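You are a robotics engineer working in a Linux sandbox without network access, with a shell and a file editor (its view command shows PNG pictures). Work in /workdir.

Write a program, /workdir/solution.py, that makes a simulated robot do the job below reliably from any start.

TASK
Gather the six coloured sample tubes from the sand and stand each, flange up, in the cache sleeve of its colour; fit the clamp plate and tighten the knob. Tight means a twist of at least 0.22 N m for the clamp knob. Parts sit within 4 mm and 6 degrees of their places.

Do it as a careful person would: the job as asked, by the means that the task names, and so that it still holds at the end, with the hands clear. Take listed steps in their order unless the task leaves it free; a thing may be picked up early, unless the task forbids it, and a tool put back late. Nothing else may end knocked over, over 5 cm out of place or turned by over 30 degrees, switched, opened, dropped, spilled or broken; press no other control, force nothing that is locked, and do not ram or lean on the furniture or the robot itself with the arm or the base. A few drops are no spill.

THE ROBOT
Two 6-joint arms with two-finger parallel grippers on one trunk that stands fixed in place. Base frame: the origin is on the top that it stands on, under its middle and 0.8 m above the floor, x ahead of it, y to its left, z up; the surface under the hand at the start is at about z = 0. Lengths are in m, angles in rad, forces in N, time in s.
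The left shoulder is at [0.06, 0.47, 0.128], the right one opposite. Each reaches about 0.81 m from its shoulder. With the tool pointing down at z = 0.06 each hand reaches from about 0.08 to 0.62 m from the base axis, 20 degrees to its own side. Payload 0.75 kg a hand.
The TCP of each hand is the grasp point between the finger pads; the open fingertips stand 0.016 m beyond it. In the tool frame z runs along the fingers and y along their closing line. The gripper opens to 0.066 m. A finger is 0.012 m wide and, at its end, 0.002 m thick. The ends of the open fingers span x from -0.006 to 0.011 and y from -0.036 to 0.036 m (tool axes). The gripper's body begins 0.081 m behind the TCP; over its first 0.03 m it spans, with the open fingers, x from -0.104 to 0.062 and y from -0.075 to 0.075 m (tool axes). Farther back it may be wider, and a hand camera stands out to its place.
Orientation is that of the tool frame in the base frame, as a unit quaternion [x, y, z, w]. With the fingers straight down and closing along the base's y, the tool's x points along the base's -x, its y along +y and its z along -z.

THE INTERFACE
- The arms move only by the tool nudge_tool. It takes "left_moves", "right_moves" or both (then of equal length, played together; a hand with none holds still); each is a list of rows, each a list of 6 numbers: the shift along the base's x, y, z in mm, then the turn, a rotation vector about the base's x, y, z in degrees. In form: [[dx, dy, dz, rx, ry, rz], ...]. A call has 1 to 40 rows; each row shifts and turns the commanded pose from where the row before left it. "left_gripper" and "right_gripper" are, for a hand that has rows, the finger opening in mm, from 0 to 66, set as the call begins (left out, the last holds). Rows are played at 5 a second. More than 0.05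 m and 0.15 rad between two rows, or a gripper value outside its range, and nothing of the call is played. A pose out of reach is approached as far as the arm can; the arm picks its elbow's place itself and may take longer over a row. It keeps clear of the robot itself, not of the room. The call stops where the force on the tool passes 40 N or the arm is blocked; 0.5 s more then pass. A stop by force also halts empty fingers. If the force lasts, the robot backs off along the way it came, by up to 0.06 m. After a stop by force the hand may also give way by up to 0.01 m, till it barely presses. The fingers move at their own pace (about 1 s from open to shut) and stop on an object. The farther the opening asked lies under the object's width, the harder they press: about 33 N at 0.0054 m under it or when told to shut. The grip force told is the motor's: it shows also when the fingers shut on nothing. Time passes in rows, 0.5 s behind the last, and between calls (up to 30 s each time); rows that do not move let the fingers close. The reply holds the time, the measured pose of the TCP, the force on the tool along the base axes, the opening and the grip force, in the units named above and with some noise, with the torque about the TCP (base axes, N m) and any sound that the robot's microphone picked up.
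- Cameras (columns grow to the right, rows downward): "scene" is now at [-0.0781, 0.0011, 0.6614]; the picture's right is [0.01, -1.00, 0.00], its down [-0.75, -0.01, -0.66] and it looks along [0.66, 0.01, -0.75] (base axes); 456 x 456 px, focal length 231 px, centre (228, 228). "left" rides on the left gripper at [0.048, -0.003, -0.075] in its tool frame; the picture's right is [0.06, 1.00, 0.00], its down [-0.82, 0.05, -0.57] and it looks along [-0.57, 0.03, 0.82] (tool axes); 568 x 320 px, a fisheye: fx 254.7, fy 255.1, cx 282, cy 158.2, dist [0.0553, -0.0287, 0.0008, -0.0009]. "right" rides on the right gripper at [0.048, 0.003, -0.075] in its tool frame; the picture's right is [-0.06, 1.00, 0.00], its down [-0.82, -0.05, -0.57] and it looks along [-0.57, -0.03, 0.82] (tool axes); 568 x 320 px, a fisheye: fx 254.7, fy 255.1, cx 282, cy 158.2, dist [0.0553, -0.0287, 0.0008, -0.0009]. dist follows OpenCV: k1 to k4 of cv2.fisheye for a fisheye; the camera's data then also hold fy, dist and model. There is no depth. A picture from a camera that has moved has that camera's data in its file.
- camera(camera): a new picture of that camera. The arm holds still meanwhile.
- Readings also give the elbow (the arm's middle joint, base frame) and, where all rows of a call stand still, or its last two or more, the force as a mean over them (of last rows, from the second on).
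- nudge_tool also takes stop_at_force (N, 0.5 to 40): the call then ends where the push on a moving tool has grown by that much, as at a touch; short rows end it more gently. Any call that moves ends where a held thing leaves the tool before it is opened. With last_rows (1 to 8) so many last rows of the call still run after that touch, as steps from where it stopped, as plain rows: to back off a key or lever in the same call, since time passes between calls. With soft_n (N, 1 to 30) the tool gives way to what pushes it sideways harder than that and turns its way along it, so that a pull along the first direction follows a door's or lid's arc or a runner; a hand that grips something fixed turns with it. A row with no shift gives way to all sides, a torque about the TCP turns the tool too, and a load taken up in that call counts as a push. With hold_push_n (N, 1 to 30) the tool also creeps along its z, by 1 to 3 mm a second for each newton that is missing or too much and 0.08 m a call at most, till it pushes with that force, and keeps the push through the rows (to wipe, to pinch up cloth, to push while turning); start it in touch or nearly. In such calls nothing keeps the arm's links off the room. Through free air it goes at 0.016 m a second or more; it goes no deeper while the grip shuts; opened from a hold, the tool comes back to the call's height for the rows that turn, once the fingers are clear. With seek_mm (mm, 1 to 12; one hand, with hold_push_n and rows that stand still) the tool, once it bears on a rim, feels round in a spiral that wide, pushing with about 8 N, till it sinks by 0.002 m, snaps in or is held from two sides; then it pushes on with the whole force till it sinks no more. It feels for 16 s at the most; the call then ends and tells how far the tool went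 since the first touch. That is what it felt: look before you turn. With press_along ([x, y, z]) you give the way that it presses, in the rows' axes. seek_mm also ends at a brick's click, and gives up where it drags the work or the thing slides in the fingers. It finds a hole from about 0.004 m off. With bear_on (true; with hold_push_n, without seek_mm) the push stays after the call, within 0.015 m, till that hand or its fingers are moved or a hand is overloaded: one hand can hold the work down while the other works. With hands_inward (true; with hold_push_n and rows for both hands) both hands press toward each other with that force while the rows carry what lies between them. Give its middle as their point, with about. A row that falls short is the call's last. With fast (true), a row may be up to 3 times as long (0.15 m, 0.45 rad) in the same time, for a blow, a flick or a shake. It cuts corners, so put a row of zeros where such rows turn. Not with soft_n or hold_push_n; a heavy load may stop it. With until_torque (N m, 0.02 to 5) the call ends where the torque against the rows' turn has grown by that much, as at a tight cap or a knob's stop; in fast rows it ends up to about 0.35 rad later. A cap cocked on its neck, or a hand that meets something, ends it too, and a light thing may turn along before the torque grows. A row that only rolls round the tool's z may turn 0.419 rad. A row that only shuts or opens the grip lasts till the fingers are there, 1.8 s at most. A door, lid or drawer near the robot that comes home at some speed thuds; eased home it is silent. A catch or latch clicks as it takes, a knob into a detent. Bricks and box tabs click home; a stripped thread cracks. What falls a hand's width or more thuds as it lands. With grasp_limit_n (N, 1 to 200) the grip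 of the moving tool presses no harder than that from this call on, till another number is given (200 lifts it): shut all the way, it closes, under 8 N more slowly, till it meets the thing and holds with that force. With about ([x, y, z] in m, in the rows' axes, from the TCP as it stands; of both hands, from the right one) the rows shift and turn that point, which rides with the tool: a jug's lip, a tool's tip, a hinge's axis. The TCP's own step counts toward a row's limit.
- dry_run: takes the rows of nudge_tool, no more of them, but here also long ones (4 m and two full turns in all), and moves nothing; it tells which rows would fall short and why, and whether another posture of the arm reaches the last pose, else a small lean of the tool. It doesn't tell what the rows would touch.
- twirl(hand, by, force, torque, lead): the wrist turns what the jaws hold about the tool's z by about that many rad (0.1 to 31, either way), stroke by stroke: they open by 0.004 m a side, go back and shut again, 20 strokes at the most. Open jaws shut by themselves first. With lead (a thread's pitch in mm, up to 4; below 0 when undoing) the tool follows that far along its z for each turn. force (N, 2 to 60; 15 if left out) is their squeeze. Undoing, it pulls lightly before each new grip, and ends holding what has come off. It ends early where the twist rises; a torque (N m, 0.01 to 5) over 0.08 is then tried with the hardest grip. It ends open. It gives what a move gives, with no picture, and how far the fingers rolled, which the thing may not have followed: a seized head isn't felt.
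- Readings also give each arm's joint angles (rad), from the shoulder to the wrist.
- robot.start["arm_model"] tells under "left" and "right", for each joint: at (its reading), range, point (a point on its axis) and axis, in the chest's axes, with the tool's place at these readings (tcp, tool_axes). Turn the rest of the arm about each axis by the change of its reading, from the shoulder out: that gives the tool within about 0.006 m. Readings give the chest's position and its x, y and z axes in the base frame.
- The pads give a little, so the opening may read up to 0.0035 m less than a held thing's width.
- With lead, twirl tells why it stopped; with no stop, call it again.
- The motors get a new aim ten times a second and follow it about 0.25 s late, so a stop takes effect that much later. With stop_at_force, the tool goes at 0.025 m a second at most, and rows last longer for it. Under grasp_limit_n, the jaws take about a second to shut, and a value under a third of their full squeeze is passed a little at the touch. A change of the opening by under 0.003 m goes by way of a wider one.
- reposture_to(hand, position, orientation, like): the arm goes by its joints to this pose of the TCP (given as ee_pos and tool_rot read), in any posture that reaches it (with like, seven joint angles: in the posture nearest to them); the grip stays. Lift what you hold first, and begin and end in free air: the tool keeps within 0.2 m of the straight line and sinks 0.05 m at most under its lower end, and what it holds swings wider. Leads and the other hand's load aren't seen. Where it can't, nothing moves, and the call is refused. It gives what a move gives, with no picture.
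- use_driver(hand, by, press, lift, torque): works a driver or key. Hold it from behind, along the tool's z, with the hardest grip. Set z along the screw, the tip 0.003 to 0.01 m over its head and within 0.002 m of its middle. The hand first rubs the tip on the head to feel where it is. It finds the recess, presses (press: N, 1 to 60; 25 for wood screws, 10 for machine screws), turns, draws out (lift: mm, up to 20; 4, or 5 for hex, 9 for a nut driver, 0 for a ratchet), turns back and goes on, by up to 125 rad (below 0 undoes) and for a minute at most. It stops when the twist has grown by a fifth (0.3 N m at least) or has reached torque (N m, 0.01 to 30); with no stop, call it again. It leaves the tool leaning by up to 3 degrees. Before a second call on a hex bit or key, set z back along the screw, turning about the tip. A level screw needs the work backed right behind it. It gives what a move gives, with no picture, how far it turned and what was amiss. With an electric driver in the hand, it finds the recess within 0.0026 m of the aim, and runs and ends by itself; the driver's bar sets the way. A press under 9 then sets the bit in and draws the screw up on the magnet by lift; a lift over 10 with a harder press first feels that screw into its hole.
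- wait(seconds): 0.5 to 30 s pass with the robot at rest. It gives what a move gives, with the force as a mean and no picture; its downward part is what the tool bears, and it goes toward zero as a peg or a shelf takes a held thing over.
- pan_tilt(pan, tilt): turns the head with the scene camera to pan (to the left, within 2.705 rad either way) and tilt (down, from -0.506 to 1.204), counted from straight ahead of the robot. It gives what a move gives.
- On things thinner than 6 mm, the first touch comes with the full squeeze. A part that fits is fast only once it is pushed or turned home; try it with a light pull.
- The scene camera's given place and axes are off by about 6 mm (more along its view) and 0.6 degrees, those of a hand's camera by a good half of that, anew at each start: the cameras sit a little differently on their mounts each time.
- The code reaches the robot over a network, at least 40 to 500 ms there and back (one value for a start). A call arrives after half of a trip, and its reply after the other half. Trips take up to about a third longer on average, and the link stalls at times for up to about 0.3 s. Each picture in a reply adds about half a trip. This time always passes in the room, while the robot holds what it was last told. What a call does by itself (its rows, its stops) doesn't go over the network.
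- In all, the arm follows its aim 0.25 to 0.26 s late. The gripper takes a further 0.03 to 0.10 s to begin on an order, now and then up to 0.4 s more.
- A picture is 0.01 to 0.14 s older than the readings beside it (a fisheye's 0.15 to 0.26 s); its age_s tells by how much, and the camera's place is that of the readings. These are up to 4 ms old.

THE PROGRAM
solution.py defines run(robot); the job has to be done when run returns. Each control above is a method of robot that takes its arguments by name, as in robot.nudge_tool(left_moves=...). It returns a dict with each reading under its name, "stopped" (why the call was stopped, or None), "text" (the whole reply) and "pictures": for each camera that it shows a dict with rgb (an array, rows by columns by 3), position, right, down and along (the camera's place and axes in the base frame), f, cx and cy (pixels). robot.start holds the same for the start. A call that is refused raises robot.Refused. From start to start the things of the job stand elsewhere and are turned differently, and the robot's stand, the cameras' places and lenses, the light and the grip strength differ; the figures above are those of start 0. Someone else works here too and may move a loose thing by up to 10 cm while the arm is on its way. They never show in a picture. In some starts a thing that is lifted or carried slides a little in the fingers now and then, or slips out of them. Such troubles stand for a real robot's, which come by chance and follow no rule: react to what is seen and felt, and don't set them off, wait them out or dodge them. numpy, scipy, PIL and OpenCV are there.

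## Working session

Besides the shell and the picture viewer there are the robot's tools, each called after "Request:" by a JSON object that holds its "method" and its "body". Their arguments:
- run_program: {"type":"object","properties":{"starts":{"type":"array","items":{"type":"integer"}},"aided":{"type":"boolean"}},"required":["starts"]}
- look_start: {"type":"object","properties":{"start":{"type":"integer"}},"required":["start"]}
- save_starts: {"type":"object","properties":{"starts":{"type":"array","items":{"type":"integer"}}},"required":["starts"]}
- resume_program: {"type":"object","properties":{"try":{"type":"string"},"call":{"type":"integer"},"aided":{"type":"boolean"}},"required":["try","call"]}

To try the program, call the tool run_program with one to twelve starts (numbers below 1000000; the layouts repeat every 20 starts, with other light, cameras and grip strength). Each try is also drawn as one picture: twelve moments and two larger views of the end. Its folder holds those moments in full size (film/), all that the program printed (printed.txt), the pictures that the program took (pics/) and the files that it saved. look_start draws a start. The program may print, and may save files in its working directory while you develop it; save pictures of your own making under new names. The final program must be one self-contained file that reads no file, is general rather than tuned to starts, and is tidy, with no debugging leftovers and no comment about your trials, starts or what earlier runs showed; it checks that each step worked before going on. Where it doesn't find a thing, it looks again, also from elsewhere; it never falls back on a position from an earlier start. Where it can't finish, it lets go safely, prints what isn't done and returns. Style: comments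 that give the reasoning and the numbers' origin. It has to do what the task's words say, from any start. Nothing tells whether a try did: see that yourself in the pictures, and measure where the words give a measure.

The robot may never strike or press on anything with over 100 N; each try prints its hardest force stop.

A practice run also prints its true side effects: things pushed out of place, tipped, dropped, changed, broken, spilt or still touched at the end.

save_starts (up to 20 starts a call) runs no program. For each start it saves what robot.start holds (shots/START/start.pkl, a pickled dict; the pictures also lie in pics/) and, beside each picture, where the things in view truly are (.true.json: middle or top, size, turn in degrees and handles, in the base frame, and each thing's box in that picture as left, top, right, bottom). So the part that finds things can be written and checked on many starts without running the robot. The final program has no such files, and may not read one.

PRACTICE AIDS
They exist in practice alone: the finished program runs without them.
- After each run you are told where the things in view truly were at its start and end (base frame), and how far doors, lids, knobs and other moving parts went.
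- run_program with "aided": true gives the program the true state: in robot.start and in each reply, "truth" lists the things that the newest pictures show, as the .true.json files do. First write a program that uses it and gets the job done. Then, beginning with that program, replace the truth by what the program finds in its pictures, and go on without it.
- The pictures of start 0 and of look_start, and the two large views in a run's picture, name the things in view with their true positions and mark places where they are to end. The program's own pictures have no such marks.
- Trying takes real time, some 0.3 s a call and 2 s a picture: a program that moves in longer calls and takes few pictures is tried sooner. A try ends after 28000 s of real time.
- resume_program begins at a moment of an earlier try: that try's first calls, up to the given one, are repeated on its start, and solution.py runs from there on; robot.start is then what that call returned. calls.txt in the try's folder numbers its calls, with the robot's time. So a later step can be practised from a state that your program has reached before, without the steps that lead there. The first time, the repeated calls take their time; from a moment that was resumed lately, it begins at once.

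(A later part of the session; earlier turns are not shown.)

```bash
cd /workdir; cut -c1-250 runs/008*/dbg.txt
```

```text
[2 4s cpu1]  follow left to [250. 330. 300.] d [-231 -441  288    0  128 -925] e [ 2  6  9 -2  5  4] mm [-1.   0.6 -4.1] w 66.0 F [ 0.  -0.7  0.3] sag [2 6 9 0 5 4] play [6 8 8 4 5 4]
[4 9s cpu1]  follow right to [ 250. -330.  300.] d [ -330 -1109  1310    -2  -248 -1018] e [ 4 10  7 -5 -2  2] mm [ 0.9  0.7 -4.5] w 65.9 F [ 1.5 -0.5  1.7] sag [ 4 10  7 -3 -2  2] play [6 8 8 2 5 4]
[6 14s cpu2]  follow left to [337. 139. 245.] d [ 240  442 -268   -4 -456   81] e [-3 10  3 -1 -5 -5] mm [ 2.3 -0.3 -5.2] w 66.0 F [-3.6  3.  -3.1] sag [-1 17 12 -1  0 -1] play [6 8 8 3 5 4]
[7 14s cpu4] sight_cache left True zero [-0.15 -0.23 -0.05  0.88  1.18  7.38] mount [ 0.   0.7 -0.7] cache [449.   10.2  -0. ] [-0.   -0.01 -1.58]
[7 14s cpu4]    resid [-0.  -0.2  0.1] [-0.05  0.    0.  ] whit [-0.  -0.1  0.1 -0.2  0.   0. ]
[8 22s cpu5]  follow left to [534. 191. 218.] d [ -639   641  -658   954   312 -2598] e [ 1 -2 -4 -8  4  0] mm [-0.7  0.5  0.9] w 66.0 F [-7.8  0.9 -1.5] sag [ 0 15  8 -9  5 -1] play [6 8 8 3 5 4]
[9 22s cpu6] sight_cache left True zero [ 0.11  0.06 -0.19  0.49  1.05  9.35] mount [-0.5  2.3 -0. ] cache [454.7  10.9  -0. ] [ 0.01 -0.03  0.08]
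[9 22s cpu6]    resid [ 0.4  0.3 -0.2] [ 0.05 -0.07 -0.02] whit [ 0.1  0.1 -0.2  0.2 -0.3 -0.1]
[10 33s cpu7]  follow left to [282. 103. 221.] d [ 1028  -899  1294 -1940 -1034  4601] e [ 0 -2  1 11 -4 -2] mm [-1.5 -0.2 -0.4] w 66.0 F [ 0.7 -2.6  1.1] sag [ 1 12  9  3  1 -2] play [6 8 8 3 5 4]
[11 33s cpu9] sight_cache left True zero [-0.01 -0.25  0.26  0.49  1.07  9.1 ] mount [-0.9  2.4 -0. ] cache [453.   12.3  -0. ] [ 0.01 -0.03 -0.04]
[11 33s cpu9]    resid [-0.3 -0.5 -0.1] [-0.03  0.01 -0.01] whit [-0.4 -0.5 -0.1 -0.1  0.  -0. ]
[12 41s cpu9]  follow left to [388. 199. 218.] d [ -814    -1    10  1985    -5 -4372] e [  0  -9   8 -11  -2   5] mm [-2.1  2.  -0.4] w 66.0 F [-4.9  3.2 -2.4] sag [ 1 11 13 -8  0  2] play [6 7 5 3 4 4]
[13 41s cpu10] sight_cache left True zero [ 0.01 -0.15  0.12  0.49  1.16  9.16] mount [-0.8  2.4 -0.1] cache [453.3  12.5   0.1] [ 0.04 -0.02 -0.01]
[13 41s cpu10]    resid [ 0.6  0.4 -0.5] [ 0.11 -0.13 -0.01] whit [ 0.1 -0.2 -0.7  0.5 -0.5 -0.1]
[14 50s cpu10]  follow left to [366.   2. 220.] d [  745   859 -1388 -1593   975  3503] e [-1  0 13 14 -3  1] mm [-1.8  0.1 -5.5] w 66.0 F [-2.7  5.6 -1.5] sag [ 0 10 26  5 -3  4] play [6 7 5 3 4 4]
[15 50s cpu12] sight_cache left True zero [ 0.   -0.21  0.2   0.48  1.18  9.13] mount [-1.   2.6 -0.4] cache [452.9  13.1   0. ] [ 0.05 -0.04 -0.01]
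[15 50s cpu12]    resid [ 0.2 -0.3  0.1] [-0.03  0.01 -0.06] whit [ 0.3 -0.4  0.2 -0.2  0.1 -0.4]
[16 58s cpu13]  follow left to [488. 204. 221.] d [ -967  -167   433  1539   -14 -2148] e [ -2   4  -1 -14   0  -9] mm [ 1.1  2.4 -3.8] w 66.0 F [-3.8  0.5 -2.8] sag [-2 14 26 -9 -3 -5] play [6 7 5 3 4 4]
[17 58s cpu14] sight_cache left True zero [-0.   -0.17  0.19  0.45  1.14  9.05] mount [-0.7  2.7 -0.4] cache [453.2  13.2   0.1] [ 0.07 -0.07 -0.11]
[17 58s cpu14]    resid [-0.1  1.1  0.1] [ 0.2  -0.05  0.03] whit [-0.4  0.4 -0.1  0.8 -0.3  0.2]
[18 64s cpu14]  follow left to [250. 330. 300.] d [ 410 -879  545 -938  207  781] e [ -3  -9 -25  11  11  -1] mm [-1.4 -0.7  9.2] w 66.0 F [1.1 1.  1.5] sag [-5  5  6  2  8 -6] play [6 7 5 3 4 4]
[19 68s cpu15]  follow right to [ 343. -110.  246.] d [ 268  534 -392   -2 -420   78] e [ 1  4  1  2  3 -2] mm [-1.   0.4 -2.7] w 65.9 F [ 0.7  1.5 -0.1] sag [ 5 15  9 -2  1  0] play [6 8 8 3 5 4]
[20 68s cpu18] sight_cache right True zero [ 0.11  0.05  0.22 -0.41 -0.7  -0.83] mount [ 0.1 -1.2  0.1] cache [459.4  18.5   0.1] [ 0.07 -0.06  0.68]
[20 68s cpu18]    resid [-0.   0.3 -0. ] [0.06 0.01 0.  ] whit [-0.   0.1 -0.   0.2  0.   0. ]
[21 76s cpu18]  follow right to [ 494. -172.  219.] d [ -619   241   -18   987   -52 -2466] e [-8  3 -4 -7  3  2] mm [ 2.7 -4.  -0.9] w 65.9 F [-7.7 -2.5 -2.8] sag [-3 17  6 -9  4  2] play [6 8 6 3 5 4]
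[22 76s cpu19] sight_cache right True zero [ 0.55 -0.11  0.24 -0.84 -0.5  -0.05] mount [-1.  -2.7 -0.7] cache [457.1  16.6   0.1] [ 0.08 -0.06  0.37]
[22 76s cpu19]    resid [ 0.6 -0.2  0.2] [-0.03 -0.11 -0.05] whit [ 0.2 -0.1  0.2 -0.2 -0.4 -0.3]
[23 85s cpu19]  follow right to [287. -76. 221.] d [  972  -513   691 -1936  -705  4593] e [ 4  3  1  8 -9 -1] mm [-2.9  2.3 -2. ] w 65.9 F [2.7 4.7 2. ] sag [ 1 20  8 -1 -4  0] play [6 8 6 3 5 4]
[24 85s cpu21] sight_cache right True zero [ 0.6   0.25 -0.19 -0.88 -0.4  -0.15] mount [-2.3 -3.  -1.1] cache [458.3  17.5   0. ] [ 0.08 -0.04  0.58]
[24 85s cpu21]    resid [0.3 1.  0.3] [ 0.24 -0.06 -0.03] whit [ 0.   0.1  0.1  1.  -0.2 -0.2]
[25 94s cpu21]  follow right to [ 484. -140.  256.] d [ -655   644 -1299  1100  1046 -3524] e [-3 -3 -1 -1 15  2] mm [-1.6 -3.2  1. ] w 65.9 F [-10.9  -7.   -7.3] sag [-2 17  7 -1 11  2] play [6 8 6 3 5 4]
[26 94s cpu24] sight_cache right True zero [ 0.62  0.2  -0.11 -0.87 -0.43 -0.14] mount [-2.1 -2.6 -1. ] cache [458.2  17.5   0.1] [ 0.08 -0.03  0.57]
[26 94s cpu24]    resid [-0.3 -1.1 -0.3] [-0.13 -0.    0.04] whit [-0.5 -0.8 -0.3 -0.5  0.   0.2]
[27 101s cpu24]  follow right to [ 313. -115.  219.] d [  525  -733  1402 -1057 -1160  1671] e [  2  -4   0  15 -13 -13] mm [-2.8  2.5  1.7] w 65.9 F [ 0.6  2.8 -1.4] sag [  0  13   6  14  -2 -10] play [6 8 6 3 5 4]
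[28 101s cpu26] sight_cache right True zero [ 0.58 -0.03  0.23 -0.86 -0.55 -0.11] mount [-1.3 -2.7 -1. ] cache [457.3  16.7   0. ] [ 0.08 -0.01  0.49]
[28 101s cpu26]    resid [-0.5  0.3 -0.1] [ 0.01 -0.    0.06] whit [-0.7  0.4 -0.1  0.  -0.1  0.3]
[29 108s cpu26]  follow right to [ 354. -147.  221.] d [-484    6  -13 1813   12 -543] e [ -5   3   7 -17   6  11] mm [-0.3 -3.  -5.7] w 65.9 F [ 3.8  1.  -0.2] sag [-4 14 10 -3  1  1] play [6 7 9 3 3 4]
[30 108s cpu28] sight_cache right True zero [ 0.58  0.01  0.15 -0.82 -0.52 -0.11] mount [-1.2 -2.8 -1. ] cache [457.3  16.8   0. ] [0.09 0.   0.49]
[30 108s cpu28]    resid [-0.4  0.  -0.2] [ 0.04 -0.02 -0.04] whit [-0.8 -0.3 -0.3  0.2 -0.1 -0.3]
[31 114s cpu28]  follow right to [ 250. -330.  300.] d [ -12 -193 -387 -888 1283  190] e [-2 -8  2  3  1 -4] mm [-1.5 -1.   1.3] w 65.9 F [-1.2 -2.7 -2.6] sag [-5  7 12 -1  2 -3] play [5 7 9 3 3 4]
[31 114s cpu28] checkpoint 31 calibrated
[33 120s cpu30]  follow left to [455. 232. 192.] d [  44  880 -666 -311  -14 -987] e [ 4  8 12  0 -7 -1] mm [-1.1 -1.6 -7.2] w 66.0 F [-7.7  6.4 -4.2] sag [-1 13 18  2  4 -7] play [6 7 5 3 2 4]
[34 120s cpu30] confirm plate True [([0.65], [108.0]), ([0.13], [23.0]), ([0.1], [17.0]), ([0.6], [104.0]), ([0.1], [18.0])] (array([456.1, 183.9,  43.8]), 'truth off [-2.9  1.9 -0.2] tilt 0 yaw -90.0')
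[35 125s cpu32]  follow left to [385. 149. 198.] d [233 -28   1  -1  14  -1] e [-2  9 -1  1 -7  3] mm [ 2.  -1.1 -4.1] w 66.0 F [-0.3  0.4 -2.8] sag [-3 18 17  2  1 -6] play [ 6 11  5  4  5  4]
[36 125s cpu32] confirm knob True [([0.52], [37.0]), ([0.43], [27.0]), ([0.38], [20.0]), ([0.34], [24.0])] (array([374.3, 102.9,  30.1]), 'truth off [-2.7  0.9  0.1] tilt 0 yaw -90.0')
[37 132s cpu35]  follow left to [272. 138. 165.] d [ 228 -207  419   42 -160 -830] e [ 4 -2 -6  2 -4  1] mm [-0.6 -2.9  2.1] w 66.0 F [-0.7  0.7 -0.7] sag [ 1 16 11  4 -4 -4] play [ 6 11  5  4  5  4]
[38 132s cpu36] confirm green True [([0.81], [204.0]), ([0.32], [76.0]), ([0.41], [117.0]), ([0.41], [108.0])] (array([298.5,  88.5,   9.1]), 'truth off [-2.5 -0.5 -1.4] tilt 93 yaw -168.0')
[39 140s cpu39]  follow right to [ 417. -227.  174.] d [ -39  639 -293   -3 -339 -200] e [ 5  3  5  0 -8  5] mm [-0.6  2.  -3. ] w 65.9 F [0.3 0.5 0.2] sag [ 0 10 17 -1 -6  2] play [5 7 9 3 3 4]
[40 140s cpu40] confirm blue True [([0.72], [186.0]), ([0.31], [81.0]), ([0.3], [80.0]), ([0.72], [186.0])] (array([ 320.2, -204.1,    8.7]), 'truth off [-1.9  1.2 -1.4] tilt 93 yaw 84.0')
[41 149s cpu43]  follow left to [479. 295. 168.] d [-648  271 -428   43  213 1209] e [ 1  4  1 -1 -3  4] mm [ 0.3 -0.4 -2.3] w 66.0 F [ 8.  -4.6  1.9] sag [ 2 20 12  3 -6  0] play [ 6 11  5  4  5  4]
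[42 149s cpu43] confirm purple True [([0.77], [207.0]), ([0.27], [76.0])] (array([541.1, 362.6,   9.2]), 'truth off [-3.5  2.3 -0.8] tilt 93 yaw -66.0')
[43 156s cpu46]  follow right to [243. -46. 174.] d [ 560  105 -168    0   62  803] e [ -3   4   4   5  -1 -10] mm [ 0.1 -0.5 -2.7] w 65.9 F [-0.9 -2.1 -1.8] sag [-3 13 20  0 -7 -8] play [5 7 9 3 3 4]
[44 156s cpu47] confirm red True [([0.78], [211.0]), ([0.27], [72.0]), ([0.31], [81.0]), ([0.78], [211.0])] (array([260.4,  59.8,   9.9]), 'truth off [-1.4  1.5 -0.4] tilt 93 yaw 0.0')
[45 168s cpu51]  follow left to [306. 134. 114.] d [ 583 -426  827 -121 -869 2801] e [-2 -4 -7  2  8 -5] mm [ 0.9 -0.1  3.4] w 66.0 F [ 0.7 -1.4 -0.3] sag [ 0 16  6  4  1 -5] play [ 6 11  5  4  5  4]
[46 168s cpu52] confirm orange False [([0.19], [40.0]), ([0.18], [31.0])] 
[47 175s cpu54]  follow right to [320. -74. 161.] d [-292  180 -214  293  215  499] e [ 4 -2 -6 -1  2  3] mm [-0.9  1.4  2.3] w 65.9 F [1.8 2.6 0.7] sag [ 1 12 14 -1 -6 -5] play [5 7 9 3 3 4]
[48 175s cpu55] confirm orange True [([0.69], [180.0]), ([0.29], [74.0]), ([0.22], [34.0]), ([0.35], [37.0])] (array([310.7,   1.5,   9.9]), 'truth off [-0.6  2.1 -0.5] tilt 93 yaw 36.0')
[49 182s cpu57]  follow right to [ 486. -295.  169.] d [ -394    32   -72  -510   140 -1699] e [-5  1  3  5  3  6] mm [-0.7 -1.6 -1.1] w 65.9 F [-2.1 -1.6 -0.9] sag [-4 13 18  4 -3  1] play [5 7 9 3 3 4]
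[50 182s cpu58] confirm yellow True [([0.63], [173.0]), ([0.24], [64.0])] (array([ 369.6, -299.9,    9.3]), 'truth off [-1.5  1.3 -0.8] tilt 93 yaw 72.0')
[50 182s cpu58] checkpoint 50 located
[51 188s cpu58]  follow left to [330. 100. 300.] d [  -86  -354    77   107  -566 -1870] e [ 2 -9  6 -7  6 13] mm [-1.8  2.3  0.2] w 66.0 F [-2.4  1.4 -1. ] sag [ 2  7 12 -3  7  7] play [ 6 11  5  4  5  4]
[52 190s cpu58]  follow left to [330. 100. 300.] d [ -2   9  -6   7  -6 -13] e [-1  9  3 -9 -1  7] mm [ 1.5 -0.4 -5.4] w 66.0 F [ 0.8  2.2 -3.6] sag [ 2 12 13 -7  7 11] play [6 8 7 7 5 7]
[53 192s cpu58]  follow left to [330. 100. 300.] d [ 1 -9 -3  9  1 -7] e [ -1   0   1  24  -3 -26] mm [-1.4 -1.  -0.6] w 66.0 F [-1.3  1.  -2. ] sag [ 2 12 14  3  7  1] play [6 8 7 2 5 2]
[54 194s cpu58]  follow left to [330. 100. 300.] d [  1   0  -1 -24   3  26] e [-1  0  1 -4 -4 -1] mm [0.5 0.1 0.1] w 66.0 F [-1.  -1.   0.3] sag [ 2 12 14  1  5  0] play [6 8 7 2 6 2]
[55 196s cpu58]  follow left to [330. 100. 300.] d [ 1  0 -1  4  4  1] e [ -1   0  -1  14   3 -12] mm [-0.7 -0.2 -0.5] w 66.0 F [-1.2  0.6 -0.3] sag [ 2 12 14  7  7 -5] play [6 8 7 2 5 5]
[56 198s cpu58]  follow left to [330. 100. 300.] d [  1   0   1 -14  -3  12] e [-1  0 -1  9 -6 -8] mm [-0.2 -0.9  1.1] w 66.0 F [-0.3 -2.6  0.1] sag [ 2 12 14 12  4 -9] play [6 8 7 5 3 8]
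[56 198s cpu58] settle 2.2
[57 201s cpu58]  follow left to [300. 200. 200.] d [ 139  -90  283 -534  383  926] e [  0  -2  -3 -16  -3  20] mm [ 2.  -0.8  3.4] w 66.0 F [ 0.3 -2.   0.4] sag [ 1 10 11 -4  1 11] play [6 8 7 5 3 8]
[58 203s cpu58]  follow left to [300. 200. 200.] d [  0   2   3  16   3 -20] e [ 0 -2  2  3  6 -8] mm [-0.4  1.7 -0.8] w 66.0 F [ 1.9 -0.9  0. ] sag [ 1 10 12 -2  3  7] play [6 8 6 4 2 5]
[59 204s cpu58]  follow left to [300. 200. 200.] d [ 0  2 -2 -3 -6  8] e [ 0 -2  2  1 -4 -5] mm [-0.3 -0.2 -0.1] w 66.0 F [-0.6 -1.2 -1.8] sag [ 1  9 13 -2  1  5] play [6 9 7 4 2 7]
[59 204s cpu58] settle 0.4
[60 208s cpu58]  follow left to [300. 100. 150.] d [ -140   331  -279   807  -105 -1277] e [ 1  2  3 -4 -2  1] mm [ 0.1  0.5 -1.8] w 66.0 F [ 0.3  0.7 -0.8] sag [ 2 11 15 -6 -1  6] play [6 9 7 4 2 7]
[61 210s cpu58]  follow left to [300. 100. 150.] d [-1 -2 -3  4  2 -1] e [ -3   2  -4  12   2 -14] mm [ 0.5 -0.8  0.5] w 66.0 F [-0.9  0.5 -0.9] sag [ 1 12 13  0  1  2] play [ 6 10  5  2  2  6]
[62 211s cpu58]  follow left to [300. 100. 150.] d [  3  -2   4 -12  -2  14] e [ -3   2  -4  10   0 -14] mm [ 1.  -0.9  0.7] w 66.0 F [ 0.7 -1.7 -2. ] sag [-1 13 11  5  1 -5] play [ 7 11  7  5  2  8]
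[63 213s cpu58]  follow left to [300. 100. 150.] d [  3  -2   4 -10   0  14] e [-1  2 -2 -6  0  5] mm [ 1.6  0.2 -0.1] w 66.0 F [ 1.1 -2.3  1.3] sag [-2 14 10  1  1 -2] play [ 8 12  8  3  2  6]
[64 215s cpu58]  follow left to [300. 100. 150.] d [ 1 -2  2  6  0 -5] e [ 4 -2  3 -7 -4  3] mm [-0.6 -0.2  0.1] w 66.0 F [-0.4  1.8  0.1] sag [ 0 14 11 -2  0 -1] play [ 6 11  7  6  2  7]
[65 217s cpu58]  follow left to [300. 100. 150.] d [-4  2 -3  7  4 -3] e [2 0 1 0 0 1] mm [-0.7 -0.2 -0.4] w 66.0 F [ 1.1 -0.3 -1.2] sag [ 1 14 11 -3  0 -1] play [ 7 11  7  6  2  7]
[65 217s cpu58] settle 0.8
```

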